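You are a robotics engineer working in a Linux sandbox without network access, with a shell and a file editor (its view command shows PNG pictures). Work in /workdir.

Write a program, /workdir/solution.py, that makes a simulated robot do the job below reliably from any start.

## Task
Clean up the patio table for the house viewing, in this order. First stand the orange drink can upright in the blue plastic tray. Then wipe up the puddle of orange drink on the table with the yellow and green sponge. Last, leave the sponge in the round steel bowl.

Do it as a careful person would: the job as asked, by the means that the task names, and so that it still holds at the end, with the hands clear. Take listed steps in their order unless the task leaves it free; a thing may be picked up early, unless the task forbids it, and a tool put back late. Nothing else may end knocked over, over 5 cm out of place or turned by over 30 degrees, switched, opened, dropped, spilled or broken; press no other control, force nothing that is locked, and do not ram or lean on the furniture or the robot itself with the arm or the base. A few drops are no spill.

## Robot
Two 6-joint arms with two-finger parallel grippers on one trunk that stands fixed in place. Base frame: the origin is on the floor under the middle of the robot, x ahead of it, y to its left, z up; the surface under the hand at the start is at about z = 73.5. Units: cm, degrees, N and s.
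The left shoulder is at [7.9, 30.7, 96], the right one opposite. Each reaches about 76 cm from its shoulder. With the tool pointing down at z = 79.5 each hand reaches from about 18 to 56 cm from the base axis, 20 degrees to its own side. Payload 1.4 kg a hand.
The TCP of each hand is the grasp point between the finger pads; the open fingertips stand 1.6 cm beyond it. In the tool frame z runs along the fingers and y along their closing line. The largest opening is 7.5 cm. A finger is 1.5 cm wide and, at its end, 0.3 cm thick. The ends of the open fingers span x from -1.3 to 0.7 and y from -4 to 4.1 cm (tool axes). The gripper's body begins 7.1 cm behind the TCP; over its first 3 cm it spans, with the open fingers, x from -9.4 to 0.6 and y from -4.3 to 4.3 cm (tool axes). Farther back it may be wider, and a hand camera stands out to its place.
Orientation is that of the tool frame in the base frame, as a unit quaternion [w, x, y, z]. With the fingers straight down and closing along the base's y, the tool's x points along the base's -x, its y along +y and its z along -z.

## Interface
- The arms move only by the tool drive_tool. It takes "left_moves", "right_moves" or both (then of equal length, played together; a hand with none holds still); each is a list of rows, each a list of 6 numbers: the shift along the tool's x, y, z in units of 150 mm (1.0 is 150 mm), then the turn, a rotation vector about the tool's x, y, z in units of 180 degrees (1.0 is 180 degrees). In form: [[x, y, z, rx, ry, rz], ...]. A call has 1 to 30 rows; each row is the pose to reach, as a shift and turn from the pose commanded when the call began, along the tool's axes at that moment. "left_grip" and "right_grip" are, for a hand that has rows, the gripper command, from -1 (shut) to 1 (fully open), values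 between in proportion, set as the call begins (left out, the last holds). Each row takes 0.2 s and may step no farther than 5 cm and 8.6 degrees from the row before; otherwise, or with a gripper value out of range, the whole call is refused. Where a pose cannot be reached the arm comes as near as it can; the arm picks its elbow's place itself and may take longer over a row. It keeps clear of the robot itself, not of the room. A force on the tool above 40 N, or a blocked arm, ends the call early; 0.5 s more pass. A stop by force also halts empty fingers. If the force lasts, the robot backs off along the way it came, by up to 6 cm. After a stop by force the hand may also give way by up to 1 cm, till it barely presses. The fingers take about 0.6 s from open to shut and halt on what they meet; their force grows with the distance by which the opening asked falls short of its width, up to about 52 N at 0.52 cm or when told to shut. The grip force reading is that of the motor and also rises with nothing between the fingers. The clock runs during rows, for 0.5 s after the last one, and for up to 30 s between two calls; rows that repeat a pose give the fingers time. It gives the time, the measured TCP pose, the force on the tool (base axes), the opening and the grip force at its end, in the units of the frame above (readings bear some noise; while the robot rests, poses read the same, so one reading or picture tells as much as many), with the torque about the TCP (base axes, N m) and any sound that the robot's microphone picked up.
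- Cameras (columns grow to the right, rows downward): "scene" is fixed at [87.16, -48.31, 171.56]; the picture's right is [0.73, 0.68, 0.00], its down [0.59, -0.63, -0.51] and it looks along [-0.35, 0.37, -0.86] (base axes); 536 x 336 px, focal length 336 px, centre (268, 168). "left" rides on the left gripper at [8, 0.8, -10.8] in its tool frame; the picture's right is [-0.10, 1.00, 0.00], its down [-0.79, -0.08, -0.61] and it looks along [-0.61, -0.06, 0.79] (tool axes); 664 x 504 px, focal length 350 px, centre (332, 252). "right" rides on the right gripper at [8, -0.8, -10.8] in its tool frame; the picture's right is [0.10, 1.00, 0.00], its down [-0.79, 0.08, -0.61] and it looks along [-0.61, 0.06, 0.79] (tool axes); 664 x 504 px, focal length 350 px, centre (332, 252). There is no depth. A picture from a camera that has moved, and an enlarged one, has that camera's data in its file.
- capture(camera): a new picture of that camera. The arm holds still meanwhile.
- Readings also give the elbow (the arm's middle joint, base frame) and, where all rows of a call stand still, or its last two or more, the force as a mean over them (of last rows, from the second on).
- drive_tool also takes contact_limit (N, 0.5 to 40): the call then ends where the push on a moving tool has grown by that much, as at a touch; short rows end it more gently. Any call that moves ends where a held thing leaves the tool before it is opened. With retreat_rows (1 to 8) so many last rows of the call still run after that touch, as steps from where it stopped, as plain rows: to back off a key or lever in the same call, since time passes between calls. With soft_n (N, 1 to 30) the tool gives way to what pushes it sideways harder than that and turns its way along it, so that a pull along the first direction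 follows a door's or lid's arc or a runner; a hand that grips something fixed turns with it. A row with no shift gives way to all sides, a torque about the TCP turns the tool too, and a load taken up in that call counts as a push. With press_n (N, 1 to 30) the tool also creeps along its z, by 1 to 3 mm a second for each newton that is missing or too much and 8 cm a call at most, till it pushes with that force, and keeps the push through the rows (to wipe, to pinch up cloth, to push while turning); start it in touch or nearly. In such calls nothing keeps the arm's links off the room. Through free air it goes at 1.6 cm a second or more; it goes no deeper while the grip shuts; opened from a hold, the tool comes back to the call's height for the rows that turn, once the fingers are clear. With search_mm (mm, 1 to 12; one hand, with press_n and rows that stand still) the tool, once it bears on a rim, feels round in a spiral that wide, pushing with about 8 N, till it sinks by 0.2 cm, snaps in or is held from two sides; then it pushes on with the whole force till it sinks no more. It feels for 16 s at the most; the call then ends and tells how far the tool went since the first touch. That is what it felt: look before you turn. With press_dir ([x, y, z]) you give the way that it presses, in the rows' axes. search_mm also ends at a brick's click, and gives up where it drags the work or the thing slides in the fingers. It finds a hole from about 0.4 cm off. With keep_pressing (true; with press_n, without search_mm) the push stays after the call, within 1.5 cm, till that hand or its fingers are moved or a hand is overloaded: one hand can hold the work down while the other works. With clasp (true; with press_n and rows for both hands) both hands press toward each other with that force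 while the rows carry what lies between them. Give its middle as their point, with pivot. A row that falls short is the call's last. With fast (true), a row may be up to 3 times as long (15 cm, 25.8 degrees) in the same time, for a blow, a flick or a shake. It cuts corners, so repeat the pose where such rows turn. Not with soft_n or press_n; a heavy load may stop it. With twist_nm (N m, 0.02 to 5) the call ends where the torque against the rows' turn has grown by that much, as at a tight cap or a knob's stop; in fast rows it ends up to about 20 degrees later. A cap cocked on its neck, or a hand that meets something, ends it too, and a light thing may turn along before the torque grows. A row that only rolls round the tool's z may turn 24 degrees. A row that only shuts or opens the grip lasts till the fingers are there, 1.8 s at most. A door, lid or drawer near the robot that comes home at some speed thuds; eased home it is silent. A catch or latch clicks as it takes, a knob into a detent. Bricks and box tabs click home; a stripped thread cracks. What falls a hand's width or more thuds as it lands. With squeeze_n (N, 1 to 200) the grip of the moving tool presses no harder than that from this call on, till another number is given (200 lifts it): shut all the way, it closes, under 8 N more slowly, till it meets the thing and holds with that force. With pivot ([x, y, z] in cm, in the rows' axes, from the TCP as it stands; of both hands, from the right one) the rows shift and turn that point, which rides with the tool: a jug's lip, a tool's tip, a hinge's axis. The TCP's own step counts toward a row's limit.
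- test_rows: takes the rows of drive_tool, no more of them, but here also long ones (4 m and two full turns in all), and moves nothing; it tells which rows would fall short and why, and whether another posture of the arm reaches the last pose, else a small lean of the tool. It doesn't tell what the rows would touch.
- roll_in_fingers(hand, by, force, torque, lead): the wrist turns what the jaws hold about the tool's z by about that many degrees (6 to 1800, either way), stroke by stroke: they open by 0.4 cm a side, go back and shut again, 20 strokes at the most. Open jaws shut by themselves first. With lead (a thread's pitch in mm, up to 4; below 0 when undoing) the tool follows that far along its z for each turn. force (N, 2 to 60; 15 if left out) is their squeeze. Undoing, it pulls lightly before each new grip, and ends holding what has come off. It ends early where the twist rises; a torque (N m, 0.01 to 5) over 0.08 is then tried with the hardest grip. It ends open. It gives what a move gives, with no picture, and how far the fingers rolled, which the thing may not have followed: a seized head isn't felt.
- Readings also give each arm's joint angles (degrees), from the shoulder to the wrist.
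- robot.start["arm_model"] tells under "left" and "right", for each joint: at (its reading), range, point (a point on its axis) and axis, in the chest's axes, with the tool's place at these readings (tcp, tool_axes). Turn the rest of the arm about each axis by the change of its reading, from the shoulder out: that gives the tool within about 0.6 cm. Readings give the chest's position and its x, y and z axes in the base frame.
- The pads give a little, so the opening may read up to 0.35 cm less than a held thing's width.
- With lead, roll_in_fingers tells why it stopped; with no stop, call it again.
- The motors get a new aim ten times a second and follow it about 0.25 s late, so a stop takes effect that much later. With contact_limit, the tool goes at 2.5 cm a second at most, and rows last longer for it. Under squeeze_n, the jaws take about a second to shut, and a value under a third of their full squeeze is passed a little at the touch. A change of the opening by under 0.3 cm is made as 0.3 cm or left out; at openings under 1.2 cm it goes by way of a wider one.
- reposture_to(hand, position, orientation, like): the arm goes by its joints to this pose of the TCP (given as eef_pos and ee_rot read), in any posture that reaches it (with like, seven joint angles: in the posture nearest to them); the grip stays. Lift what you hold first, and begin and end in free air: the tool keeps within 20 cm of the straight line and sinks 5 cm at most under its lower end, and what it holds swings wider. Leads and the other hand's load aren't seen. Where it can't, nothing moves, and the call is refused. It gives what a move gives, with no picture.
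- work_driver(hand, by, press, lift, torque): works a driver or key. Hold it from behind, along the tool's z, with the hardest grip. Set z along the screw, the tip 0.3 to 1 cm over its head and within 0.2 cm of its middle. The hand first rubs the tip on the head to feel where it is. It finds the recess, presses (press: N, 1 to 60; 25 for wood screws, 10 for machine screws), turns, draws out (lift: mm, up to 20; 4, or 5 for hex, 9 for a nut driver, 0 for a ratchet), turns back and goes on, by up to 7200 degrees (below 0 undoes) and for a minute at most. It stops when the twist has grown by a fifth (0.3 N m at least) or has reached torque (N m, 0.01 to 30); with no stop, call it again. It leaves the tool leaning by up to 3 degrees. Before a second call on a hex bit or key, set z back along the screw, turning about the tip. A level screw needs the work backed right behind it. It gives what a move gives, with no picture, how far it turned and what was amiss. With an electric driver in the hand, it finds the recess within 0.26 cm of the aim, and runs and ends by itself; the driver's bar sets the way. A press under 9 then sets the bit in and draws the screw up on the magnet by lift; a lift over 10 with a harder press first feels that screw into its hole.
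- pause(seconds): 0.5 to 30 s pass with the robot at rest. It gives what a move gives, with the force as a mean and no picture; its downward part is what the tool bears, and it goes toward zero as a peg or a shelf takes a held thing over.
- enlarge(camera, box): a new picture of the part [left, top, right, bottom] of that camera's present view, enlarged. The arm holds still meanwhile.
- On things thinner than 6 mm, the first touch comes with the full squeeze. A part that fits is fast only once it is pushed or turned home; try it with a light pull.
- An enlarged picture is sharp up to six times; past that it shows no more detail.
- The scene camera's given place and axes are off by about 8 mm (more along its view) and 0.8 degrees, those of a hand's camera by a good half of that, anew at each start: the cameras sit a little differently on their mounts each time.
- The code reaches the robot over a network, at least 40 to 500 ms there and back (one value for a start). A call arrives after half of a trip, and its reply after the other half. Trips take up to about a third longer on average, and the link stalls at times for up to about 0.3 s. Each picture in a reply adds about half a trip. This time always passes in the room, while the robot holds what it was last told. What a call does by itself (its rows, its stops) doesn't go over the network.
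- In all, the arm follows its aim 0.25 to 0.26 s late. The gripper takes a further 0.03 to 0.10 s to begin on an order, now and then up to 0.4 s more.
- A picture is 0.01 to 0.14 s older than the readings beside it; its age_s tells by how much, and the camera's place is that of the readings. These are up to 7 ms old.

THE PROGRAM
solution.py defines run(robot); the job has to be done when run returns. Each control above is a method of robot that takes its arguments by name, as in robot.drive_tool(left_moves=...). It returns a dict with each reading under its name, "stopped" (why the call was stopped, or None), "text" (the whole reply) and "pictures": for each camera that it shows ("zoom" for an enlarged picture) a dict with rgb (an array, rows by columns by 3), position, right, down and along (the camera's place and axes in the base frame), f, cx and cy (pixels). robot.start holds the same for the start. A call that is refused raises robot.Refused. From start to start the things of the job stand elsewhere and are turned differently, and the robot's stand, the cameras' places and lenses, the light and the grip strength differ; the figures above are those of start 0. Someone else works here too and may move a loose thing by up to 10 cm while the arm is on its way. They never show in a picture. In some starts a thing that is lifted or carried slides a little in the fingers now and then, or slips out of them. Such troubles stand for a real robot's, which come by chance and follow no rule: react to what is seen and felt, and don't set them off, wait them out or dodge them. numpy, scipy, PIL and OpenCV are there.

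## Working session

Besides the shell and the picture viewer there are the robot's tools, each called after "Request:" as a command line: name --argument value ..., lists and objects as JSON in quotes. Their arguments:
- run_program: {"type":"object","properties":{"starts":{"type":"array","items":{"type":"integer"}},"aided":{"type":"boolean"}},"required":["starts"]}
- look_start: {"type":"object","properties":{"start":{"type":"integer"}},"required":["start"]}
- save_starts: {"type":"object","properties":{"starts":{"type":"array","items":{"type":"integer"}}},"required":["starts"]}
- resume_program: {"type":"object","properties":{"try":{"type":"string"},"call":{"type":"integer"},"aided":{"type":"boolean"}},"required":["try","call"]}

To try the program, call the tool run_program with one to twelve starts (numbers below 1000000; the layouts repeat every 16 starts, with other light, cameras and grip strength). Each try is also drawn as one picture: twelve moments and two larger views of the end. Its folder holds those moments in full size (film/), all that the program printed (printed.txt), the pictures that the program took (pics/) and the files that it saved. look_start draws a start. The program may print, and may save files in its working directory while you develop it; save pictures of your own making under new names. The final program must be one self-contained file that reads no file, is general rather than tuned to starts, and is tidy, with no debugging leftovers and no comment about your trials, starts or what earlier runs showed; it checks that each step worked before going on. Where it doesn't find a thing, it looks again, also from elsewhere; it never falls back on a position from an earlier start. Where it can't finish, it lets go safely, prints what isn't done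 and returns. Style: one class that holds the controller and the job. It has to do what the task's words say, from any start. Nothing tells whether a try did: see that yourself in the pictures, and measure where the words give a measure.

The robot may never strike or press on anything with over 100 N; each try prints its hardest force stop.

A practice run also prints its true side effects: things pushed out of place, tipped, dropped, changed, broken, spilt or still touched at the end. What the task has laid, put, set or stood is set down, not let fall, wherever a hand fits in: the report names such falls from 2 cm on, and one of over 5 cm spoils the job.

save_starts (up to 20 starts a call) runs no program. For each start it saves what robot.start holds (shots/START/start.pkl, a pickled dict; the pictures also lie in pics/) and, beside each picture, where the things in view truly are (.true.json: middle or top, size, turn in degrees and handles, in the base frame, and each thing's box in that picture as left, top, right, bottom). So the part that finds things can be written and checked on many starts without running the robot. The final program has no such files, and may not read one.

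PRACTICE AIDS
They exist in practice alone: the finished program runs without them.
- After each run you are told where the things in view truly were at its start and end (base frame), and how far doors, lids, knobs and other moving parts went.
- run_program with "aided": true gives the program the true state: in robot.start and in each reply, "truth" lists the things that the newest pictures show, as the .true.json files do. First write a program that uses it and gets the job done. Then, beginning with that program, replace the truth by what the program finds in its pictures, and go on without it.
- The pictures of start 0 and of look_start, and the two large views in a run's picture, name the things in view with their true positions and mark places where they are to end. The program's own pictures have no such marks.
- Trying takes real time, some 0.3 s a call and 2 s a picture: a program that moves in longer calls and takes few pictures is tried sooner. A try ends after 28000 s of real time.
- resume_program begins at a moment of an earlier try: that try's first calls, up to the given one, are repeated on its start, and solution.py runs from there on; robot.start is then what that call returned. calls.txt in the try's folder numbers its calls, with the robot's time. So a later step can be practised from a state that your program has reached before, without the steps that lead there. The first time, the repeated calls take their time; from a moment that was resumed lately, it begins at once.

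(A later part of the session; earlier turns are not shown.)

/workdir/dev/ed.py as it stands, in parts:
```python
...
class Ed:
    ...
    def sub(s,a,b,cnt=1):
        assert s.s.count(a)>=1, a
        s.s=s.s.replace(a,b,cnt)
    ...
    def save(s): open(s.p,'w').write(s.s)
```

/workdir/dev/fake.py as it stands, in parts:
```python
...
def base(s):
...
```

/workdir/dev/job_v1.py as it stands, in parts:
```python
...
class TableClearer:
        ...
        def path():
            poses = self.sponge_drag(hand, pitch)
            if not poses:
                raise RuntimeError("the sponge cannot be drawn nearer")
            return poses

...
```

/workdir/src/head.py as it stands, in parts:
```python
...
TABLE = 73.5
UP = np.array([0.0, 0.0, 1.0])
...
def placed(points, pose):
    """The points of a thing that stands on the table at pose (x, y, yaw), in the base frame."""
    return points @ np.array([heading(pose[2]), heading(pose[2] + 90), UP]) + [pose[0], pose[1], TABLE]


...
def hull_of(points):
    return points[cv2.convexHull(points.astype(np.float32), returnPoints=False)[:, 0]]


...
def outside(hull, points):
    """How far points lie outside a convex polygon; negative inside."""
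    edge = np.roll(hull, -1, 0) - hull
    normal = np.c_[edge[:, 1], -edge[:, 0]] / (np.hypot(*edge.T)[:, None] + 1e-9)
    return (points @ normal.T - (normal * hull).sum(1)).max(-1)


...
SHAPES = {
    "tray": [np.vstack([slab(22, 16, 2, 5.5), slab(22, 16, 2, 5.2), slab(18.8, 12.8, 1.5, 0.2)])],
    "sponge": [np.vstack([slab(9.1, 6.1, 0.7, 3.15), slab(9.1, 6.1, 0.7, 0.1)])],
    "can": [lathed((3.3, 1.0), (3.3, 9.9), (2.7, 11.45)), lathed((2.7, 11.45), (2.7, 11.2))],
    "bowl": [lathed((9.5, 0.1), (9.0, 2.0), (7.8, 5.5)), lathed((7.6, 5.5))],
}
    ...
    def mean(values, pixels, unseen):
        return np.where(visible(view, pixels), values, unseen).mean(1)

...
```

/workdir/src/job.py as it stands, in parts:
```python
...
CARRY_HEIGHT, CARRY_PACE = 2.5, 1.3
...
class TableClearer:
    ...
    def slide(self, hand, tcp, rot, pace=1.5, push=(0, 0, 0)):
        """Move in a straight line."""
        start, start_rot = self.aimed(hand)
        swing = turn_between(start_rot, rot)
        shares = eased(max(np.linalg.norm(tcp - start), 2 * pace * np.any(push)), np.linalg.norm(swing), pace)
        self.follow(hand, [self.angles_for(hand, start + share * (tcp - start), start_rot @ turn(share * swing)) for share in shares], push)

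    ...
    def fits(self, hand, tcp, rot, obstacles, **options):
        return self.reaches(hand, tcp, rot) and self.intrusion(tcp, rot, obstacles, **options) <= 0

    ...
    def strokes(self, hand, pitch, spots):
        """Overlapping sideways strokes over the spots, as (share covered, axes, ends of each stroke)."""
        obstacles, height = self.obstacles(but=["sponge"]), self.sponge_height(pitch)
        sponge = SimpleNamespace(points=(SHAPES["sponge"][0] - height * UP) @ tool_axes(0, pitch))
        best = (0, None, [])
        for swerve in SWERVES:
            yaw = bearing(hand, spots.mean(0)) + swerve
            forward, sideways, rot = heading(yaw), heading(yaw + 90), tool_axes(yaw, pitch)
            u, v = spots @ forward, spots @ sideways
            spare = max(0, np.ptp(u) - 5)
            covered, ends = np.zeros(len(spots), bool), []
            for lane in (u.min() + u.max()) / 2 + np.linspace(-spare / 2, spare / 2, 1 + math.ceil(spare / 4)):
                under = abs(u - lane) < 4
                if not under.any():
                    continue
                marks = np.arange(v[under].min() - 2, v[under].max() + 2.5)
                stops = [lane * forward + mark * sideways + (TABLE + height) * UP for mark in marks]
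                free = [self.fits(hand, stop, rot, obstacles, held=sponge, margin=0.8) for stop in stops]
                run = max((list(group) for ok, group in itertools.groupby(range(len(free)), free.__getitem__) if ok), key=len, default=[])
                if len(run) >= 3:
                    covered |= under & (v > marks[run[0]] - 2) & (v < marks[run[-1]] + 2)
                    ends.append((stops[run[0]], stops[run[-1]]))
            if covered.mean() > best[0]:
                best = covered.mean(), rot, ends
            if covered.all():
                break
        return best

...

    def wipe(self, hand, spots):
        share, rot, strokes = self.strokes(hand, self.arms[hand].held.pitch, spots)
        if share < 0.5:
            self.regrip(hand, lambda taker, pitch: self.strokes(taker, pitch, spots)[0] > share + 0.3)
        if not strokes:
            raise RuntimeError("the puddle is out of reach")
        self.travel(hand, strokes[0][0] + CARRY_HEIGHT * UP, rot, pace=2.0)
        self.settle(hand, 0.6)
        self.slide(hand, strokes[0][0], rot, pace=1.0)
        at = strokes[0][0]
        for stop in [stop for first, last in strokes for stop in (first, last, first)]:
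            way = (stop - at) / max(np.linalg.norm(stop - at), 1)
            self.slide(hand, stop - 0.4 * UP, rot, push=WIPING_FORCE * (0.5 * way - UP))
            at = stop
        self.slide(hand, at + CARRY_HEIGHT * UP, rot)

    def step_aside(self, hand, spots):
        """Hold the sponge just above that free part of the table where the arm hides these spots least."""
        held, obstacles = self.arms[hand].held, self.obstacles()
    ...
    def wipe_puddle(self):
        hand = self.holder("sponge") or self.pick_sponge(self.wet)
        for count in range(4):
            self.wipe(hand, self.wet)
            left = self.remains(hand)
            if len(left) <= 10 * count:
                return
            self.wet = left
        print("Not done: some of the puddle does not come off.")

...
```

```bash
cd /workdir; cat dev/fake.py dev/debug.py dev/ed.py dev/build.sh dev/o.sh dev/m.sh dev/mc.py dev/plan.py
```

```text
# kinematic dry run of the whole logic on perturbed / random layouts: fake.py N mode
from plan import *
from multiprocessing import Pool
import io,contextlib,traceback,pickle,os
START=load(0)
class Fake(TableClearer):
    def __init__(s,L,puddle,moves,rng):
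        super().__init__(SimpleNamespace(start=START,Refused=ValueError,reposture_to=lambda **k:s.reading,pause=lambda **k:s.reading))
        s.reading={k:v for k,v in START.items() if k!='pictures'};s.T={k:v.copy() for k,v in L.items()};s.P=puddle;s.moves=moves;s.log=[];s.calls=0;s.rows=0;s.post={k:k for k in L};s.inhand={};s.wetleft=puddle
    def send(s,hand,poses,**o):
        s.calls+=1;s.rows+=len(poses);s.arms[hand].command=poses[-1];a=s.arms[hand]
        t,r,_=arm_pose(hand,a.aim);q=Rotation.from_matrix(r).as_quat();s.reading[hand+'_eef_pos']=t;s.reading[hand+'_ee_rot']=np.roll(q,1)
        if hand+'_grip' in o:
            w=(o[hand+'_grip']+1)*3.75;near=[k for k in ('can','sponge') if np.linalg.norm(s.T[k][:2]-t[:2])<(1.5 if s.post[k]!='fallen can' else 5)]
            if w==0 and near: s.reading[hand+'_grip_width']={'can':6.4,'sponge':5}[near[0]];s.reading[hand+'_grasp_force']=5;s.inhand[hand]=near[0]
            else:
                if hand in s.inhand: k=s.inhand.pop(hand);s.T[k]=s.place(k).copy();s.post[k]=s.known.get(k,k)
                s.reading[hand+'_grip_width']=w;s.reading[hand+'_grasp_force']=0
    def follow(s,hand,path,push=(0,0,0)):
        a=s.arms[hand];who='/'.join(f.name for f in traceback.extract_stack()[-5:-1])
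        path=np.array(path);over=np.maximum(path-JOINT_LIMITS[1],JOINT_LIMITS[0]-path).max(0)
        if over.max()>0: s.log.append(f'limit q{over.argmax()+1} {over.max():.0f} {who}')
        if not 'route' in who and len(path)>1 and abs(np.diff(np.vstack([a.aim,path]),axis=0)).max()>25: s.log.append(f'jump {who}')
        mine=np.vstack([skeleton(hand,q) for q in path]);d=cKDTree(mine).query(skeleton(OTHER[hand],s.arms[OTHER[hand]].aim))[0].min()
        if d<14: s.log.append(f'arms {d:.0f} {who}')
        if min(np.linalg.norm((t+r@BODY_BALLS[-1,:3]-BASES[hand])[:2]) for t,r,_ in (arm_pose(hand,q) for q in path))<9.5: s.log.append(f'body {who}')
        super().follow(hand,path,push)
    def set_down(s,hand,tcp,rot): s.slide(hand,tcp,rot);return 0
    def look(s,camera,things=tuple(POSTURES),around=None):
        v=SimpleNamespace(found=set())
        for k in things:
            if not s.holder(k): s.state[SLOTS[k]]=s.T[k];s.known[k]=s.post[k];v.found.add(k)
        s.doubted-=v.found;return v
    def approach(s,hand,thing,*a):
        if thing in s.moves: s.T[thing]=s.moves.pop(thing)
        return super().approach(hand,thing,*a)
    def drag_sponge(s,hand,pitch): super().drag_sponge(hand,pitch);s.T['sponge']=s.place('sponge').copy()
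    def note_puddle(s,view): s.puddle=s.wet=s.P
    def wipe(s,hand,spots):
        super().wipe(hand,spots);_,rot,st=s.strokes(hand,s.arms[hand].held.pitch,spots);f=np.cross(rot[:,1],UP);w=s.wetleft
        for a,b in st:
            v=(w-a)@rot[:,1];w=w[~((abs((w-a)@f)<4.3)&(v>-2.4)&(v<np.linalg.norm(b-a)+2.4))]
        s.wetleft=w
    def remains(s,hand): s.rest(OTHER[hand],*WATCHING);s.step_aside(hand,s.puddle);return s.wetleft
    def sponge_is_in_bowl(s,hand): s.inspect(hand,'bowl',5,4,22);return np.linalg.norm((s.T['sponge']-s.T['bowl'])[:2])<4
def base(s):
    f=f'/tmp/lay{s}.pkl'
    if not os.path.exists(f):
        for q in (s+16,s):
            j=job_for(q);v=j.look('scene');L={k:v for k,v in layout(s).items() if k in POSTURES}
            for k in POSTURES: j.state[SLOTS[k]]=L[k];j.known[k]=k
            j.doubted=set();j.note_puddle(v)
            if j.puddle is not None: break
        pickle.dump((L,j.puddle),open(f,'wb'))
    return pickle.load(open(f,'rb'))
def ok(L,P,k,pose):
    b=placed(SHAPES[k][0],pose)[:,:2];r=min(np.hypot(*(pose[:2]-c[:2])) for c in BASES.values())
    return b[:,0].min()>26 and r<{'can':70,'sponge':71,'tray':78,'bowl':62}[k] and all(outside(hull_of(placed(SHAPES[o][0],L[o])[:,:2]),b).min()>1 and outside(hull_of(b),L[o][:2])>0 for o in L if o!=k) and outside(hull_of(b),P[:,:2]).min()>0
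def one(a):
    s,i,mode=a;rng=np.random.default_rng([s,i]);L,P=base(s);moves={}
    if mode=='shuffle':
        P=P+np.r_[rng.uniform(-6,4),rng.uniform(-15,15),0]
        for _ in range(2):
          for k in L:
            for _ in range(200):
                p=L[k]+np.r_[rng.uniform(-9,9),rng.uniform(-15,15),rng.uniform(-90,90)]
                if ok(L,P,k,p): L[k]=p;break
    else:
        for k in ('can','sponge'):
            for _ in range(50):
                p=L[k]+heading(rng.uniform(0,360))*rng.uniform(5,10)+[0,0,rng.uniform(-20,20)]
                if ok(L,P,k,p): moves[k]=p;break
    desc=f"{s}.{i} "+' '.join(f'{k[:3]}{moves.get(k,L[k]).round().astype(int).tolist()}' for k in L).replace(', ',',')+f' pud{P.mean(0)[:2].round().astype(int).tolist()}'
    j=Fake(L,P,moves,rng);o=io.StringIO();t=time.time()
    try:
        with contextlib.redirect_stdout(o): j.run()
    except Exception: o.write('CRASH '+traceback.format_exc()[-400:])
    msgs=[l.split(': ',1)[-1] if not l.startswith('Not') else l for l in o.getvalue().split('\n') if l and 'has been moved' not in l]
    return desc,list(dict.fromkeys(msgs+j.log)),time.time()-t,j.calls
if __name__=='__main__':
    for s in range(16): base(s)
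    A=[(s,i,sys.argv[2]) for s in range(16) for i in range(int(sys.argv[1]))] if len(sys.argv)<4 else [(*map(int,a.split('.')),sys.argv[2]) for a in sys.argv[3:]]
    with Pool(2) as p: R=p.map(one,A,1)
    for d,m,t,c in R:
        if m: print(d,f'{t:.0f}s',' | '.join(m)[:330])
    print(len(R),'runs',sum(any(x.startswith(('Not','CRASH')) for x in m) for d,m,t,c in R),'failed')


# ======== development wrapper ========
import sys, pickle, time, traceback
np.set_printoptions(precision=1, suppress=True, linewidth=220)
_NAMES = {'drink can': 'can', 'blue plastic tray': 'tray', 'sponge': 'sponge', 'dog bowl': 'bowl'}
class _Spy:
    def __init__(s, r): s.r = r; s.start = r.start; s.Refused = r.Refused; s.log = [('start', {}, r.start)]; s.truth = {}; s.n = 0; s.upd(r.start)
    def upd(s, o):
        for t in o.get('truth', []):
            k = _NAMES.get(t['name'])
            if k:
                yaw = t.get('yaw', 0)
                if 'corners' in t:
                    c = np.array(t['corners'])[:, :2]; a, b = c[1] - c[0], c[2] - c[1]; d = a if np.linalg.norm(a) > np.linalg.norm(b) else b; yaw = np.degrees(np.arctan2(d[1], d[0]))
                new = np.array([*t['centre'][:2], yaw, t['centre'][2], t.get('tilt', 0)])
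                s.truth[k] = new
    def __getattr__(s, name):
        def f(**k):
            s.n += 1; o = getattr(s.r, name)(**k); s.upd(o)
            s.log.append((name, k, {a: b for a, b in o.items() if a != 'pictures'}))
            for c, p in o.get('pictures', {}).items(): s.last_pic = p
            ex = [l for l in o['text'].split('\n') if name not in ('capture', 'enlarge') and not l.startswith(('t:', 'left_', 'right_', 'chest', 'left joints', 'right joints'))]
            if ex: print('      !!', s.n, ex)
            return o
        return f
class _Dbg(TableClearer):
    def send(s, hand, poses, **k):
        try: super().send(hand, poses, **k)
        finally:
            o = s.reading; a = s.arms[hand]; m = s.measured(hand); g = arm_pose(hand, a.aim)
            who = '/'.join(f.name for f in traceback.extract_stack()[-6:-1] if f.name not in ('follow', 'send', 'attempt', 'run', '<lambda>'))[-48:]
            tr = s.robot.truth.get(a.held.thing) if a.held else s.robot.truth.get('sponge') if 'drag' in who else None
            print(f'{s.robot.n:3d} t{o["t"]:.0f} {hand[0]} {who}', 'at', s.tool(hand)[0], 'err', m[0] - g[0], 'dq', joints(hand, *m) - a.aim, 'g', o[hand + '_grip_width'], o[hand + '_grasp_force'], 'Fz', o[hand + '_ft_force'][2], *(('held', tr[[0, 1, 3]] - s.tool(hand)[0], tr[4]) if tr is not None else ()))
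    def look(s, camera, *a, **k):
        before = (s.state.copy(), s.cov.copy(), dict(s.known)); t = time.process_time()
        v = super().look(camera, *a, **k)
        print(f'{s.robot.n:3d} LOOK {camera} {time.process_time()-t:.1f}s', *[f'{s.known[k]}:{s.place(k)}' + (f'e{(s.place(k) - s.robot.truth[k][:3])[:2]}' if k in s.robot.truth else '') for k in sorted(v.found)], 'cam', s.state[SLOTS[camera]])
        if camera in HANDS:
            for k in v.found & {'can', 'sponge'}:
                tcp, rot = s.tool(camera); a, b = corrected(v, before[0]), None; t0, r0 = arm_pose(camera, v.angles + before[0][SLOTS[camera]][8:])[:2]
                h = (2.6 if k == 'sponge' else tcp[2] - TABLE) * UP
                if np.linalg.norm((s.place(k) - tcp)[:2]) < 9 and tcp[2] < 88: print('      REL', k, 'before', ((placed(h, before[0][SLOTS[k]]) - t0) @ r0).round(2).tolist(), 'after', ((placed(h, s.place(k)) - tcp) @ rot).round(2).tolist(), 'radial', round(abs(rot[:, 1] @ heading(bearing(camera, tcp))), 1))
        best = {}
        for n in v.notes:
            k = n.split()[0]; sc = float(n.split('sc')[1].split()[0])
            if k not in best or sc > best[k][0]: best[k] = sc, n
        print('        ', ' | '.join(b[1] for b in best.values()))
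        im = np.ascontiguousarray(np.asarray(s.robot.last_pic['rgb'])).copy(); raw = cv2.imencode('.png', im)[1]
        im[(cv2.morphologyEx(v.hidden, cv2.MORPH_GRADIENT, np.ones((2, 2))) > 0)] = (255, 0, 0)
        for th, k in s.known.items():
            for part in range(len(SHAPES[k])): cv2.polylines(im, [np.clip(outline_of(v, k, part, s.state), -9999, 9999).astype(np.int32)], True, (0, 255, 0) if th in v.found else (255, 0, 255), 1)
        cv2.imwrite(f'v{s.robot.n:03d}_{camera}.jpg', im[..., ::-1])
        s.views.append(dict(n=s.robot.n, raw=raw, before=before, after=(s.state.copy(), dict(s.known)), truth=dict(s.robot.truth), hidden=cv2.imencode('.png', v.hidden)[1], puddle=s.puddle, meta={a: b for a, b in vars(v).items() if a not in ('hsv', 'log', 'hidden', 'orange', 'paint')}))
        return v
    def wet_spots(s, view, middle, reach):
        r = super().wet_spots(view, middle, reach); print('      WET', [(round(len(p) / 16, 1), p.mean(0)[:2]) for p in r[0]][:8]); return r
def _wrap(name):
    def f(s, *a, **k):
        t = time.process_time(); r = getattr(TableClearer, name)(s, *a, **k); print('   PLAN', name, r, f'{time.process_time()-t:.1f}s'); return r
    setattr(_Dbg, name, f)
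for _n in ('plan_can', 'plan_sponge', 'set_down'): _wrap(_n)
def run(robot):
    out = sys.stdout; sys.stdout = open('out.txt', 'w', buffering=1); spy = _Spy(robot); job = _Dbg(spy); job.views = []
    try:
        if MODE == 'sponge': job.survey(); job.attempt(lambda: job.pick_sponge(job.puddle))
        elif MODE == 'can': job.wipe_puddle = job.leave_sponge_in_bowl = lambda: None; job.run()
        else: job.run()
    except Exception: traceback.print_exc(file=sys.stdout)
    finally:
        pickle.dump(dict(log=spy.log[1:], views=job.views), open('log.pkl', 'wb')); sys.stdout.close(); sys.stdout = out
        print(''.join(l for l in open('out.txt') if l[0] not in ' 0123456789')[-500:], end='')
import re
class Ed:
    def __init__(s,p): s.p=p; s.s=open(p).read()
    def sub(s,a,b,cnt=1):
        assert s.s.count(a)>=1, a
        s.s=s.s.replace(a,b,cnt)
    def _find(s,name):
        m=re.search(r'^    (@staticmethod\n    )?def '+name+r'\(self.*?(?=^    def \w+\(self|^    @static|^    # ---|^def |\Z)',s.s,re.S|re.M) or re.search(r'^    @staticmethod\n    def '+name+r'\(.*?(?=^    def \w+\(self|^    @static|^    # ---|^def |\Z)',s.s,re.S|re.M); assert m,name
        return m
    def func(s,name,new):
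        m=s._find(name); s.s=s.s[:m.start()]+(new.strip('\n')+'\n\n' if new else '')+s.s[m.end():]
    def after(s,name,new):
        m=s._find(name); s.s=s.s[:m.end()]+new.strip('\n')+'\n\n'+s.s[m.end():]
    def top(s,name,new):
        m=re.search(r'^def '+name+r'\(.*?(?=^def |^# |^[A-Za-z]|\Z)',s.s,re.S|re.M); assert m,name
        s.s=s.s[:m.start()]+(new.strip('\n')+'\n\n\n' if new else '')+s.s[m.end():]
    def save(s): open(s.p,'w').write(s.s)
#!/bin/bash
cd /workdir
if [ "$1" = debug ]; then cat src/head.py src/job.py dev/debug.py > solution.py; echo "MODE = '$2'" >> solution.py; else cat src/head.py src/job.py | grep -v '# DEBUG' > solution.py; fi
cat src/head.py src/job.py > dev/prog.py
python -c "import ast;ast.parse(open('solution.py').read())"
#!/bin/bash
# usage: o.sh run from to  -> compact log lines between call numbers
awk -v a=${2:-0} -v b=${3:-9999} '{ if ($1 ~ /^[0-9]+$/) n=$1; if (n>=a && n<=b) print }' runs/$1/out.txt | grep -v '^         [a-z]* m' | sed -E 's/ dq \[[^]]*\]//; s/ Fz [-0-9.]+//; s/ +/ /g; s/\[ /[/g; s/ \]/]/g; s/array//g; s/(stand_can_in_tray|wipe_puddle|leave_sponge_in_bowl)\///' | cut -c1-${W:-200}
#!/bin/bash
# usage: m.sh run [before] -> lines before each mishap
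dev/o.sh $1 | grep -v -E 'WET|PLAN|^ *$' | sed -E 's/ cam \[.*//; s/(pick_can|pick_sponge)\///; s/(bowl|sponge|tray):\[[^]]*\](e\[[^]]*\])? ?//g' | grep -B${2:-5} -E '^[a-zA-Z<]' | cut -c1-${W:-150}
# planner Monte Carlo: mc.py N move
from plan import *
from multiprocessing import Pool
N,MOVE=int(sys.argv[1]),float(sys.argv[2])
def setup(s):
    for q in (s+16,s):
        j=job_for(q);v=j.look('scene');L=layout(s)
        for k in POSTURES: j.state[SLOTS[k]]=L[k];j.known[k]=k
        j.doubted=set();j.note_puddle(v)
        if j.puddle is not None: break
    j.ground=hull_of(np.vstack([j.puddle,*map(j.body,j.known)])[:,:2]);return j,L
def free(j,k):
    return all(outside(f,j.body(k)[:,:2]).min()>0.5 for f,_ in j.obstacles(but=[k])) and j.body(k)[:,0].min()>26
def one(s):
    j,L=setup(s);rng=np.random.default_rng(s);out=[];P=j.puddle.copy()
    for i in range(N):
        common=rng.normal(0,1,2) if i else np.zeros(2);j.puddle=P+np.r_[common,0]
        for k in POSTURES: j.state[SLOTS[k]]=L[k]+np.r_[common+rng.normal(0,.4,2)*(i>0),rng.normal(0,1.5)*(i>0)]
        def move(k):
            base=j.place(k).copy()
            for _ in range(50):
                j.state[SLOTS[k]]=base+heading(rng.uniform(0,360))*rng.uniform(.4,1)*MOVE+[0,0,rng.uniform(-20,20)*(MOVE>0)]
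                if free(j,k): return
            j.state[SLOTS[k]]=base
        move('can');t=time.time()
        try:
            h,p=j.plan_can();l=j.can_landing(h,p);a=f'{h[0]}{p}:{l[0]:.0f}'
        except RuntimeError as e: a='CAN!'+str(j.place('can').round())
        j.state[6:8]=j.state[0:2];move('sponge')
        try:
            h,p=j.plan_sponge(j.puddle);st=j.strokes(h,p,j.puddle);d=None if j.sponge_grasp(h,p,j.place('sponge')) else j.sponge_drag(h,p);bl=j.bowl_landing(h,p)
            b=f'{h[0]}{p}'+(f'c{st[0]:.2f}' if st[0]<.97 else '')+(f'd{np.linalg.norm(d[1]-d[0]):.0f}'+'R'*int(abs(d[2][2,1])>.1) if d else '')+('B!' if bl[1] is None else '')
        except RuntimeError as e: b='SPONGE!'+str(j.place('sponge').round())
        out.append((a,b,time.time()-t))
    return out
if __name__=='__main__':
    with Pool(2) as p: R=p.map(one,range(16),1)
    for s,o in enumerate(R): print(s,*[a for a,b,t in o],'|',*[b for a,b,t in o],f'{max(t for a,b,t in o):.0f}s')
import sys,time,json,glob;sys.path[:0]=['/workdir/dev']
from prog import *
from kin0 import load
np.set_printoptions(precision=1,suppress=True,linewidth=200)
NAMES={'drink can':'can','blue plastic tray':'tray','sponge':'sponge','dog bowl':'bowl'}
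def layout(s):
    out={}
    for q in (s%16,s%16+16):
        for f in glob.glob(f'/workdir/shots/{q}/pics/*.true.json'):
            for t in json.load(open(f))['things']:
                k=NAMES.get(t['name'],t['name']);yaw=t.get('yaw',0)
                if 'corners' in t:
                    c=np.array(t['corners'])[:,:2];a,b=c[1]-c[0],c[2]-c[1];d=a if np.linalg.norm(a)>np.linalg.norm(b) else b;yaw=np.degrees(np.arctan2(d[1],d[0]))
                out[k]=np.array([*t['centre'][:2],yaw])
    return out
def job_for(s):
    d=load(s);j=TableClearer(SimpleNamespace(start=d,capture=lambda camera:d));return j
if __name__=='__main__':
  for s in range(16):
    for q in (s+16,s):
        j=job_for(q);v=j.look('scene');L=layout(s)
        for k in POSTURES: j.state[SLOTS[k]]=L[k];j.known[k]=k
        j.doubted=set();j.note_puddle(v)
        if j.puddle is not None: break
    t=time.time()
    try:
        h,p=j.plan_can();g=j.can_grasp(h,p,L["can"]);l=j.can_landing(h,p);a=f'can {h} p{p} sw{joints(h,*g)[4]:.0f} land {l[0]:.1f}';j.state[SLOTS['can']][:2]=l[1][:2];j.state[6:8]=l[1][:2]
    except RuntimeError as e: a=str(e)
    t1=time.time()
    if j.puddle is None: print(s,a,'no puddle');continue
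    try:
        h,p=j.plan_sponge(j.puddle);st=j.strokes(h,p,j.puddle);d=None if j.sponge_grasp(h,p,L['sponge']) else j.sponge_drag(h,p);bl=j.bowl_landing(h,p)
        b=f'sponge {h} p{p} cover {st[0]:.2f} n{len(st[2])} drag {d and (d[-1][0]-d[0][0])[:2]} {d and joints(h,*d[0]).round()} {d and joints(h,*d[-1]).round()[4:]} tilt {bl and bl[0]}'
    except RuntimeError as e: b=str(e)
    sh=L.get('salt shaker');print(s,a,f'{t1-t:.1f}s |',b,f'{time.time()-t1:.1f}s','pud',j.puddle.mean(0)[:2],len(j.puddle)//16,'shaker',sh is not None and [int(np.hypot(*(sh-L[k])[:2])) for k in ('tray','sponge','can')])
```

```bash
cd /workdir; dev/build.sh debug; cd dev; export OMP_NUM_THREADS=1; cat > /tmp/t1.py <<'E'
import sys;sys.path[:0]=['/workdir/dev']
from fake import *
for s in range(16):
    L,P=base(s)
    print(s,{k:v.round().astype(int).tolist() for k,v in L.items()},'pud',P.mean(0)[:2].round(),len(P)//16,'gap',{k:round(float(outside(hull_of(placed(SHAPES[k][0],L[k])[:,:2]),P[:,:2]).min()),1) for k in L})
E
python /tmp/t1.py; python fake.py 1 move 15.0 15.1 5.0 7.0; nproc
```

```text
0 {'can': [62, 9, 50], 'tray': [80, -25, -132], 'sponge': [48, -30, 84], 'bowl': [36, -10, -129]} pud [ 56. -16.] 95 gap {'can': 17.0, 'tray': 9.7, 'sponge': 5.1, 'bowl': 6.3}
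1 {'can': [55, 6, 35], 'tray': [75, 10, 113], 'sponge': [63, -24, 156], 'bowl': [42, -26, 180]} pud [57. -9.] 95 gap {'can': 6.6, 'tray': 10.7, 'sponge': 5.5, 'bowl': 7.8}
2 {'can': [41, 10, -93], 'tray': [65, 37, -78], 'sponge': [72, 13, 147], 'bowl': [62, -10, -135]} pud [61. 12.] 81 gap {'can': 11.1, 'tray': 8.1, 'sponge': 1.1, 'bowl': 7.7}
3 {'can': [51, 1, 4], 'tray': [83, -24, -40], 'sponge': [56, -37, -6], 'bowl': [36, -12, 54]} pud [ 57. -18.] 96 gap {'can': 10.2, 'tray': 8.2, 'sponge': 10.8, 'bowl': 6.1}
4 {'can': [51, 5, 64], 'tray': [78, 6, 18], 'sponge': [67, -27, 19], 'bowl': [34, -27, 100]} pud [ 52. -13.] 96 gap {'can': 9.9, 'tray': 15.0, 'sponge': 10.5, 'bowl': 6.9}
5 {'can': [42, 30, -179], 'tray': [66, 34, 5], 'sponge': [68, 2, 157], 'bowl': [56, -10, -133]} pud [60. 12.] 93 gap {'can': 17.4, 'tray': 8.9, 'sponge': 2.1, 'bowl': 7.0}
6 {'can': [51, 4, -105], 'tray': [66, 17, 95], 'sponge': [54, -26, 152], 'bowl': [37, -26, 180]} pud [49. -7.] 55 gap {'can': 3.5, 'tray': 13.0, 'sponge': 9.4, 'bowl': 8.7}
7 {'can': [37, 32, -43], 'tray': [58, 56, 61], 'sponge': [74, 27, 140], 'bowl': [48, 5, 54]} pud [52. 27.] 100 gap {'can': 6.8, 'tray': 10.8, 'sponge': 11.1, 'bowl': 6.9}
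8 {'can': [50, 12, -89], 'tray': [76, 8, 143], 'sponge': [68, -32, 58], 'bowl': [41, -27, 177]} pud [ 58. -14.] 104 gap {'can': 18.7, 'tray': 15.2, 'sponge': 10.1, 'bowl': 5.2}
9 {'can': [48, 15, 11], 'tray': [68, 10, 69], 'sponge': [64, -15, 45], 'bowl': [37, -26, 180]} pud [52. -8.] 101 gap {'can': 14.7, 'tray': 6.4, 'sponge': 4.8, 'bowl': 8.2}
10 {'can': [50, 6, 151], 'tray': [76, -7, 144], 'sponge': [68, -31, 101], 'bowl': [38, -31, 77]} pud [ 57. -15.] 95 gap {'can': 13.4, 'tray': 4.0, 'sponge': 8.6, 'bowl': 9.7}
11 {'can': [52, 3, 58], 'tray': [72, 6, 135], 'sponge': [56, -35, 3], 'bowl': [37, -31, 180]} pud [ 51. -13.] 101 gap {'can': 7.7, 'tray': 14.1, 'sponge': 14.2, 'bowl': 7.7}
12 {'can': [51, 17, -82], 'tray': [75, 15, -10], 'sponge': [54, -22, 125], 'bowl': [37, -26, 180]} pud [ 50. -11.] 72 gap {'can': 22.0, 'tray': 19.7, 'sponge': 1.7, 'bowl': 5.0}
13 {'can': [48, 15, 58], 'tray': [75, 0, -115], 'sponge': [59, -23, 177], 'bowl': [42, -31, 180]} pud [ 57. -12.] 64 gap {'can': 20.2, 'tray': 3.6, 'sponge': 2.5, 'bowl': 9.7}
14 {'can': [61, 3, 85], 'tray': [82, -16, 97], 'sponge': [76, -39, 15], 'bowl': [42, -34, 90]} pud [ 61. -21.] 85 gap {'can': 15.8, 'tray': 8.2, 'sponge': 14.1, 'bowl': 8.2}
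15 {'can': [38, 35, 144], 'tray': [54, 50, 58], 'sponge': [72, 13, 47], 'bowl': [46, 2, -42]} pud [52. 19.] 102 gap {'can': 12.6, 'tray': 12.0, 'sponge': 11.5, 'bowl': 2.5}
15.0 can[35,27,138] tra[54,50,58] spo[71,6,46] bow[46,2,-42] pud[52, 19] 5s the puddle is out of reach | Not done: wipe puddle, leave sponge in bowl.
15.1 can[34,39,157] tra[54,50,58] spo[76,20,59] bow[46,2,-42] pud[52, 19] 4s the puddle is out of reach | Not done: wipe puddle, leave sponge in bowl.
5.0 can[45,21,-178] tra[66,34,5] spo[72,-4,157] bow[56,-10,-133] pud[60, 12] 5s the sponge cannot be reached | Not done: wipe puddle, leave sponge in bowl.
7.0 can[31,25,-32] tra[58,56,61] spo[75,33,155] bow[48,5,54] pud[52, 27] 2s body stand_can_in_tray/pick_can/close_in/travel
4 runs 3 failed
1
```

```bash
cd /workdir/dev; export OMP_NUM_THREADS=1; cat > /tmp/e.py <<'E'
import sys;sys.path[:0]=['/workdir/dev']
from ed import Ed
e=Ed('/workdir/src/job.py')
e.sub('''                marks = np.arange(v[under].min() - 2, v[under].max() + 2.5)
                stops = [lane * forward + mark * sideways + (TABLE + height) * UP for mark in marks]
                free = [self.fits(hand, stop, rot, obstacles, held=sponge, margin=0.8) for stop in stops]
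                run = max((list(group) for ok, group in itertools.groupby(range(len(free)), free.__getitem__) if ok), key=len, default=[])
                if len(run) >= 3:
                    covered |= under & (v > marks[run[0]] - 2) & (v < marks[run[-1]] + 2)
                    ends.append((stops[run[0]], stops[run[-1]]))
''','''                marks = np.arange(v[under].min() - 2, v[under].max() + 2.5)
                stops = [lane * forward + mark * sideways + (TABLE + height) * UP for mark in marks]
                free = [self.fits(hand, stop, rot, obstacles, held=sponge, margin=0.8) for stop in stops]
                run = max((list(group) for ok, group in itertools.groupby(range(len(free)), free.__getitem__) if ok), key=len, default=[])
                if len(run) >= 2:
                    covered |= under & (v > marks[run[0]] - 2) & (v < marks[run[-1]] + 2)
                    ends.append((stops[run[0]], stops[run[-1]]))
''')
e.sub('''        if not strokes:
            raise RuntimeError("the puddle is out of reach")
''','''        if not strokes:
            return False
''')
e.sub('''        self.slide(hand, at + CARRY_HEIGHT * UP, rot)

''','''        self.slide(hand, at + CARRY_HEIGHT * UP, rot)
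        return True

''')
e.sub('''    def wipe(self, hand, spots):
''','''    def wipe(self, hand, spots):
        """Rub the sponge over the spots, to and fro. Tells whether it could reach any."""
''')
e.sub('''            self.wipe(hand, self.wet)
''','''            if not self.wipe(hand, self.wet):
                break
''')
e.sub('some of the puddle does not come off.','some of the puddle is left.')
e.save()
e=Ed('/workdir/dev/fake.py')
e.sub("super().wipe(hand,spots);_,rot,st","\n        if not super().wipe(hand,spots): return False\n        _,rot,st")
e.sub("        s.wetleft=w\n","        s.wetleft=w;return True\n")
e.sub("def wipe(s,hand,spots):\n        \n","def wipe(s,hand,spots):\n")
e.save()
E
python /tmp/e.py; ./build.sh debug; time python fake.py 3 shuffle
```

```text
0.1 can[69,35,-52] tra[65,-40,-95] spo[49,-28,72] bow[39,-8,-90] pud[59, -15] 3s the can has been put down for a better grip
0.2 can[56,9,45] tra[75,-41,-200] spo[53,-35,37] bow[37,-11,-110] pud[51, -19] 3s Not done: some of the puddle is left.
2.0 can[45,-2,-58] tra[71,38,-158] spo[73,8,221] bow[50,-31,-149] pud[57, 6] 2s the sponge has been put down for a better grip
2.1 can[32,38,-146] tra[73,41,30] spo[63,3,151] bow[54,-30,-117] pud[64, 23] 2s Not done: some of the puddle is left. | the sponge has been put down for a better grip
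5.1 can[45,25,-135] tra[68,55,73] spo[69,1,40] bow[58,-29,-110] pud[62, 11] 2s the sponge has been put down for a better grip
7.0 can[42,36,-56] tra[58,57,105] spo[60,7,195] bow[46,-19,15] pud[53, 39] 3s Not done: some of the puddle is left.
7.1 can[31,22,-132] tra[56,59,-60] spo[69,15,41] bow[40,6,171] pud[54, 15] 3s Not done: some of the puddle is left. | body stand_can_in_tray/pick_can/close_in/travel | limit q3 0 wipe_puddle/remains/step_aside/travel
14.0 can[67,28,74] tra[80,-9,57] spo[76,-26,134] bow[37,-26,-19] pud[63, -25] 4s the can has been put down for a better grip
14.1 can[54,3,67] tra[71,-14,107] spo[68,-60,30] bow[42,-43,143] pud[57, -19] 3s Not done: some of the puddle is left.
15.0 can[30,22,237] tra[44,68,24] spo[69,30,53] bow[58,-3,69] pud[53, 29] 1s body stand_can_in_tray/pick_can/close_in/travel
15.2 can[31,47,172] tra[45,38,-35] spo[69,2,-8] bow[40,1,-85] pud[52, 16] 1s limit q3 7 wipe_puddle/remains/step_aside/travel
48 runs 5 failed
real	0m42.866s
user	1m24.117s
sys	0m0.440s
```

Request:
run_program --starts '[93,98,101,103,104,106,110,111]' --aided true

```text
start 93: the program ran to its end; ended at 170 s after 76 calls; force stops 0; side effects: none; picture: runs/022_start93/film.png
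truly, at the start (base frame, cm): drink can middle [47.5, 14.8, 79.3], turned 58.0 degrees; blue plastic tray middle [75.1, -0.1, 76.2], turned -115.0 degrees; sponge middle [58.9, -22.8, 75.1]; dog bowl middle [42.0, -31.0, 76.2], turned 180.0 degrees; drink can ring pull middle [47.0, 15.1, 84.9], turned to -0.0 degrees (shut 0.0, open 100.0)
truly, at the end (base frame, cm): drink can middle [72.0, -1.4, 79.6], turned 34.0 degrees; blue plastic tray middle [75.1, -0.1, 76.2], turned -115.0 degrees; sponge middle [41.9, -30.6, 75.5]; dog bowl middle [42.5, -31.1, 76.2], turned 180.0 degrees
truly, parts that move: drink can ring pull turns from 0 (shut) to 100 (open) degrees: -0 at the start, -0 to -0 on the way, -0 at the end

start 98: the program ran to its end; ended at 305 s after 145 calls; force stops 0; side effects: none; picture: runs/022_start98/film.png
truly, at the start (base frame, cm): drink can middle [41.4, 10.0, 79.3], turned -93.0 degrees; blue plastic tray middle [64.6, 37.4, 76.2], turned -78.0 degrees; sponge middle [72.3, 12.9, 75.1]; dog bowl middle [62.2, -9.9, 76.2], turned -135.0 degrees; drink can ring pull middle [41.9, 9.9, 84.9], turned to -0.0 degrees (shut 0.0, open 100.0)
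truly, at the end (base frame, cm): drink can middle [63.6, 37.0, 79.6], turned -59.0 degrees; blue plastic tray middle [64.6, 37.4, 76.2], turned -78.0 degrees; sponge middle [63.2, -9.5, 75.5]; dog bowl middle [62.1, -9.1, 76.2], turned -137.0 degrees; drink can ring pull middle [64.1, 37.3, 85.3], turned to -0.0 degrees (shut 0.0, open 100.0)
truly, parts that move: drink can ring pull turns from 0 (shut) to 100 (open) degrees: -0 at the start, -0 to -0 on the way, -0 at the end
stand can in tray: the left arm stopped: stopped in row 11 (left hand): the held thing left the tool; the commanded pose is now the measured one
stand can in tray: the can has been moved
wipe puddle: the sponge is not where it was
wipe puddle: the sponge is not where it was

start 101: the program ran to its end; ended at 223 s after 95 calls; force stops 0; side effects: none; picture: runs/022_start101/film.png
truly, at the start (base frame, cm): drink can middle [42.4, 29.8, 79.3], turned -179.0 degrees; blue plastic tray middle [65.8, 34.2, 76.2], turned 5.0 degrees; sponge middle [67.7, 1.9, 75.1]; dog bowl middle [56.5, -10.1, 76.2], turned -133.0 degrees; drink can ring pull middle [42.4, 29.2, 84.9], turned to -0.0 degrees (shut 0.0, open 100.0)
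truly, at the end (base frame, cm): drink can middle [60.5, 36.7, 79.6], turned -171.0 degrees; blue plastic tray middle [61.7, 37.2, 76.2], turned 4.0 degrees; sponge middle [56.7, -9.7, 75.5]; dog bowl middle [56.8, -10.2, 76.2], turned -133.0 degrees; drink can ring pull middle [60.6, 36.1, 85.3], turned to -0.0 degrees (shut 0.0, open 100.0)
truly, parts that move: drink can ring pull turns from 0 (shut) to 100 (open) degrees: -0 at the start, -0 to -0 on the way, -0 at the end

start 103: the program ran to its end; ended at 372 s after 160 calls; force stops 0; side effects: cold can tipped; sponge was laid on the spill, not wiped over it; picture: runs/022_start103/film.png
truly, at the start (base frame, cm): drink can middle [37.3, 31.5, 79.3], turned -43.0 degrees; blue plastic tray middle [57.6, 55.5, 76.2], turned 61.0 degrees; sponge middle [74.4, 26.6, 75.1]; dog bowl middle [47.9, 5.2, 76.2], turned 54.0 degrees; drink can ring pull middle [37.7, 31.9, 84.9], turned to -0.0 degrees (shut 0.0, open 100.0)
truly, at the end (base frame, cm): drink can middle [55.9, 18.8, 76.8], turned -88.0 degrees; blue plastic tray middle [58.3, 56.7, 76.2], turned 65.0 degrees; sponge middle [74.4, 26.6, 75.1]; dog bowl middle [47.9, 5.2, 76.2], turned 54.0 degrees
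truly, parts that move: drink can ring pull turns from 0 (shut) to 100 (open) degrees: -0 at the start, -0 to -0 on the way, -0 at the end
topped: stopped in row 14 (left hand): the held thing left the tool; the commanded pose is now the measured one
stand can in tray: the left arm stopped: stopped in row 5 (left hand): the held thing left the tool; the commanded pose is now the measured one
stand can in tray: cannot find the can
stand can in tray: the can is not where it was
stand can in tray: the can is not where it was
stand can in tray: the can is not where it was
Not done: stand can in tray, wipe puddle, leave sponge in bowl.

start 104: the program ran to its end; ended at 262 s after 110 calls; force stops 0; side effects: none; picture: runs/022_start104/film.png
truly, at the start (base frame, cm): drink can middle [49.5, 12.1, 79.3], turned -89.0 degrees; blue plastic tray middle [75.7, 8.2, 76.2], turned 143.0 degrees; sponge middle [68.0, -31.7, 75.1]; dog bowl middle [41.4, -26.8, 76.2], turned 177.0 degrees; drink can ring pull middle [50.1, 12.1, 84.9], turned to -0.0 degrees (shut 0.0, open 100.0)
truly, at the end (base frame, cm): drink can middle [73.2, 8.5, 79.6], turned -95.0 degrees; blue plastic tray middle [75.7, 8.2, 76.2], turned 143.0 degrees; sponge middle [42.3, -27.6, 75.5]; dog bowl middle [41.4, -26.8, 76.2], turned 177.0 degrees
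truly, parts that move: drink can ring pull turns from 0 (shut) to 100 (open) degrees: -0 at the start, -0 to -0 on the way, -0 at the end
stand can in tray: the can is not where it was

start 106: the program ran to its end; ended at 430 s after 185 calls; force stops 0; side effects: none; picture: runs/022_start106/film.png
truly, at the start (base frame, cm): drink can middle [49.9, 5.7, 79.3], turned 151.0 degrees; blue plastic tray middle [75.7, -7.3, 76.2], turned 144.0 degrees; sponge middle [68.1, -31.1, 75.1]; dog bowl middle [38.2, -31.2, 76.2], turned 77.0 degrees; drink can ring pull middle [49.6, 5.2, 84.9], turned to -0.0 degrees (shut 0.0, open 100.0)
truly, at the end (base frame, cm): drink can middle [73.8, -5.3, 79.6], turned 123.0 degrees; blue plastic tray middle [75.7, -7.3, 76.2], turned 144.0 degrees; sponge middle [42.7, -28.5, 77.1]; dog bowl middle [41.1, -30.6, 76.2], turned 80.0 degrees
truly, parts that move: drink can ring pull turns from 0 (shut) to 100 (open) degrees: -0 at the start, -0 to -0 on the way, -0 at the end
rm was blocked; the commanded pose is now the measured one
leave sponge in bowl: the sponge is not in the bowl
leave sponge in bowl: the sponge cannot be reached
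leave sponge in bowl: the sponge cannot be reached
leave sponge in bowl: the sponge cannot be reached
leave sponge in bowl: the sponge cannot be reached
leave sponge in bowl: the sponge cannot be reached
leave sponge in bowl: the sponge cannot be reached
leave sponge in bowl: the sponge cannot be reached
Not done: leave sponge in bowl.

start 110: the program ran to its end; ended at 177 s after 87 calls; force stops 0; side effects: none; picture: runs/022_start110/film.png
truly, at the start (base frame, cm): drink can middle [60.7, 3.3, 79.3], turned 85.0 degrees; blue plastic tray middle [82.4, -16.2, 76.2], turned 97.0 degrees; sponge middle [75.6, -38.6, 75.1]; dog bowl middle [41.7, -33.8, 76.2], turned 90.0 degrees
truly, at the end (base frame, cm): drink can middle [79.9, -16.3, 79.6], turned 63.0 degrees; blue plastic tray middle [82.4, -16.2, 76.2], turned 97.0 degrees; sponge middle [43.0, -33.8, 75.5]; dog bowl middle [42.4, -33.9, 76.2], turned 90.0 degrees
truly, parts that move: drink can ring pull turns from 0 (shut) to 100 (open) degrees: -0 at the start, -0 to -0 on the way, -0 at the end

start 111: the program ran to its end; ended at 201 s after 87 calls; force stops 0; side effects: none; picture: runs/022_start111/film.png
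truly, at the start (base frame, cm): drink can middle [37.7, 35.0, 79.3], turned 144.0 degrees; blue plastic tray middle [53.8, 49.6, 76.2], turned 58.0 degrees; sponge middle [72.3, 12.7, 75.1]; dog bowl middle [46.0, 2.5, 76.2], turned -42.0 degrees; drink can ring pull middle [37.4, 34.5, 84.9], turned to -0.0 degrees (shut 0.0, open 100.0)
truly, at the end (base frame, cm): drink can middle [52.7, 49.5, 79.6], turned 158.0 degrees; blue plastic tray middle [53.8, 49.6, 76.2], turned 59.0 degrees; sponge middle [46.1, 2.3, 75.5]; dog bowl middle [46.0, 2.5, 76.2], turned -42.0 degrees; drink can ring pull middle [52.5, 49.0, 85.3], turned to -0.0 degrees (shut 0.0, open 100.0)
truly, parts that move: drink can ring pull turns from 0 (shut) to 100 (open) degrees: -0 at the start, -0 to -0 on the way, -0 at the end
```

```bash
cd /workdir; for s in 98 101 104; do echo == $s; dev/m.sh 022_start$s 4; done
```

```text
== 98
 20 t38 l take at [41.1 10.4 81.3] err [0.4 0. 0.2] g 6.49 33.0
 21 t40 l take/slide at [40.9 10.5 83.7] err [0.2 0.1 0.1] g 6.49 33.8 held [0.3 -0.2 -2.1] 1.0
 !! 22 ['stopped in row 11 (left hand): the held thing left the tool; the commanded pose is now the measured one']
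 22 t44 l hover_over/travel at [47. 11.6 85.7] err [-0. 0. 0.] g 1.06 0.1 held [-2.5 0.7 -6.4] 0.0
stand can in tray: the left arm stopped: stopped in row 11 (left hand): the held thing left the tool; the commanded pose is now the measured one
--
 34 t69 l inspect/travel at [49.4 35.5 92.9] err [-0.3 -0.1 -0.6] g 7.5 0.0
 35 LOOK left 0.7s 
 36 t73 l approach/inspect/travel at [36.3 16.1 90.2] err [-0.4 0.1 -0.3] g 7.5 0.0
 37 LOOK left 1.1s can:[37.8 11. -22.]e[-0.5 0.3] 
stand can in tray: the can has been moved
--
 79 t158 l inspect/travel at [55.6 17.4 91.9] err [0.3 0. 0.4] g 7.5 0.1
 80 LOOK left 1.0s can:[64. 37.5 7.3]e[0.4 0.5] 
 81 t162 l close_in/travel at [61.3 17.9 81.9] err [-0.3 -0. -0.2] g 7.5 0.1
 82 LOOK left 0.3s
wipe puddle: the sponge is not where it was
--
 91 t188 l approach/inspect/travel at [54.9 17.3 91.7] err [-0.2 0. 0.2] g 7.5 0.1
 92 LOOK left 1.2s 
 93 t192 l close_in/travel at [61.1 18.1 81.8] err [-0.4 0.1 -0.3] g 7.5 0.0
 94 LOOK left 0.2s
wipe puddle: the sponge is not where it was
== 101
== 104
 16 t38 l close_in/settle at [45.1 14.5 85.7] err [1.1 -0.4 1.9] g 7.5 0.1
 17 t39 l close_in/settle at [45.1 14.5 85.7] err [1.1 -0.3 1.9] g 7.5 0.0
 18 t41 l close_in/settle at [45.1 14.4 85.7] err [1.1 -0.5 1.9] g 7.5 0.2
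 19 LOOK left 0.7s
stand can in tray: the can is not where it was
```

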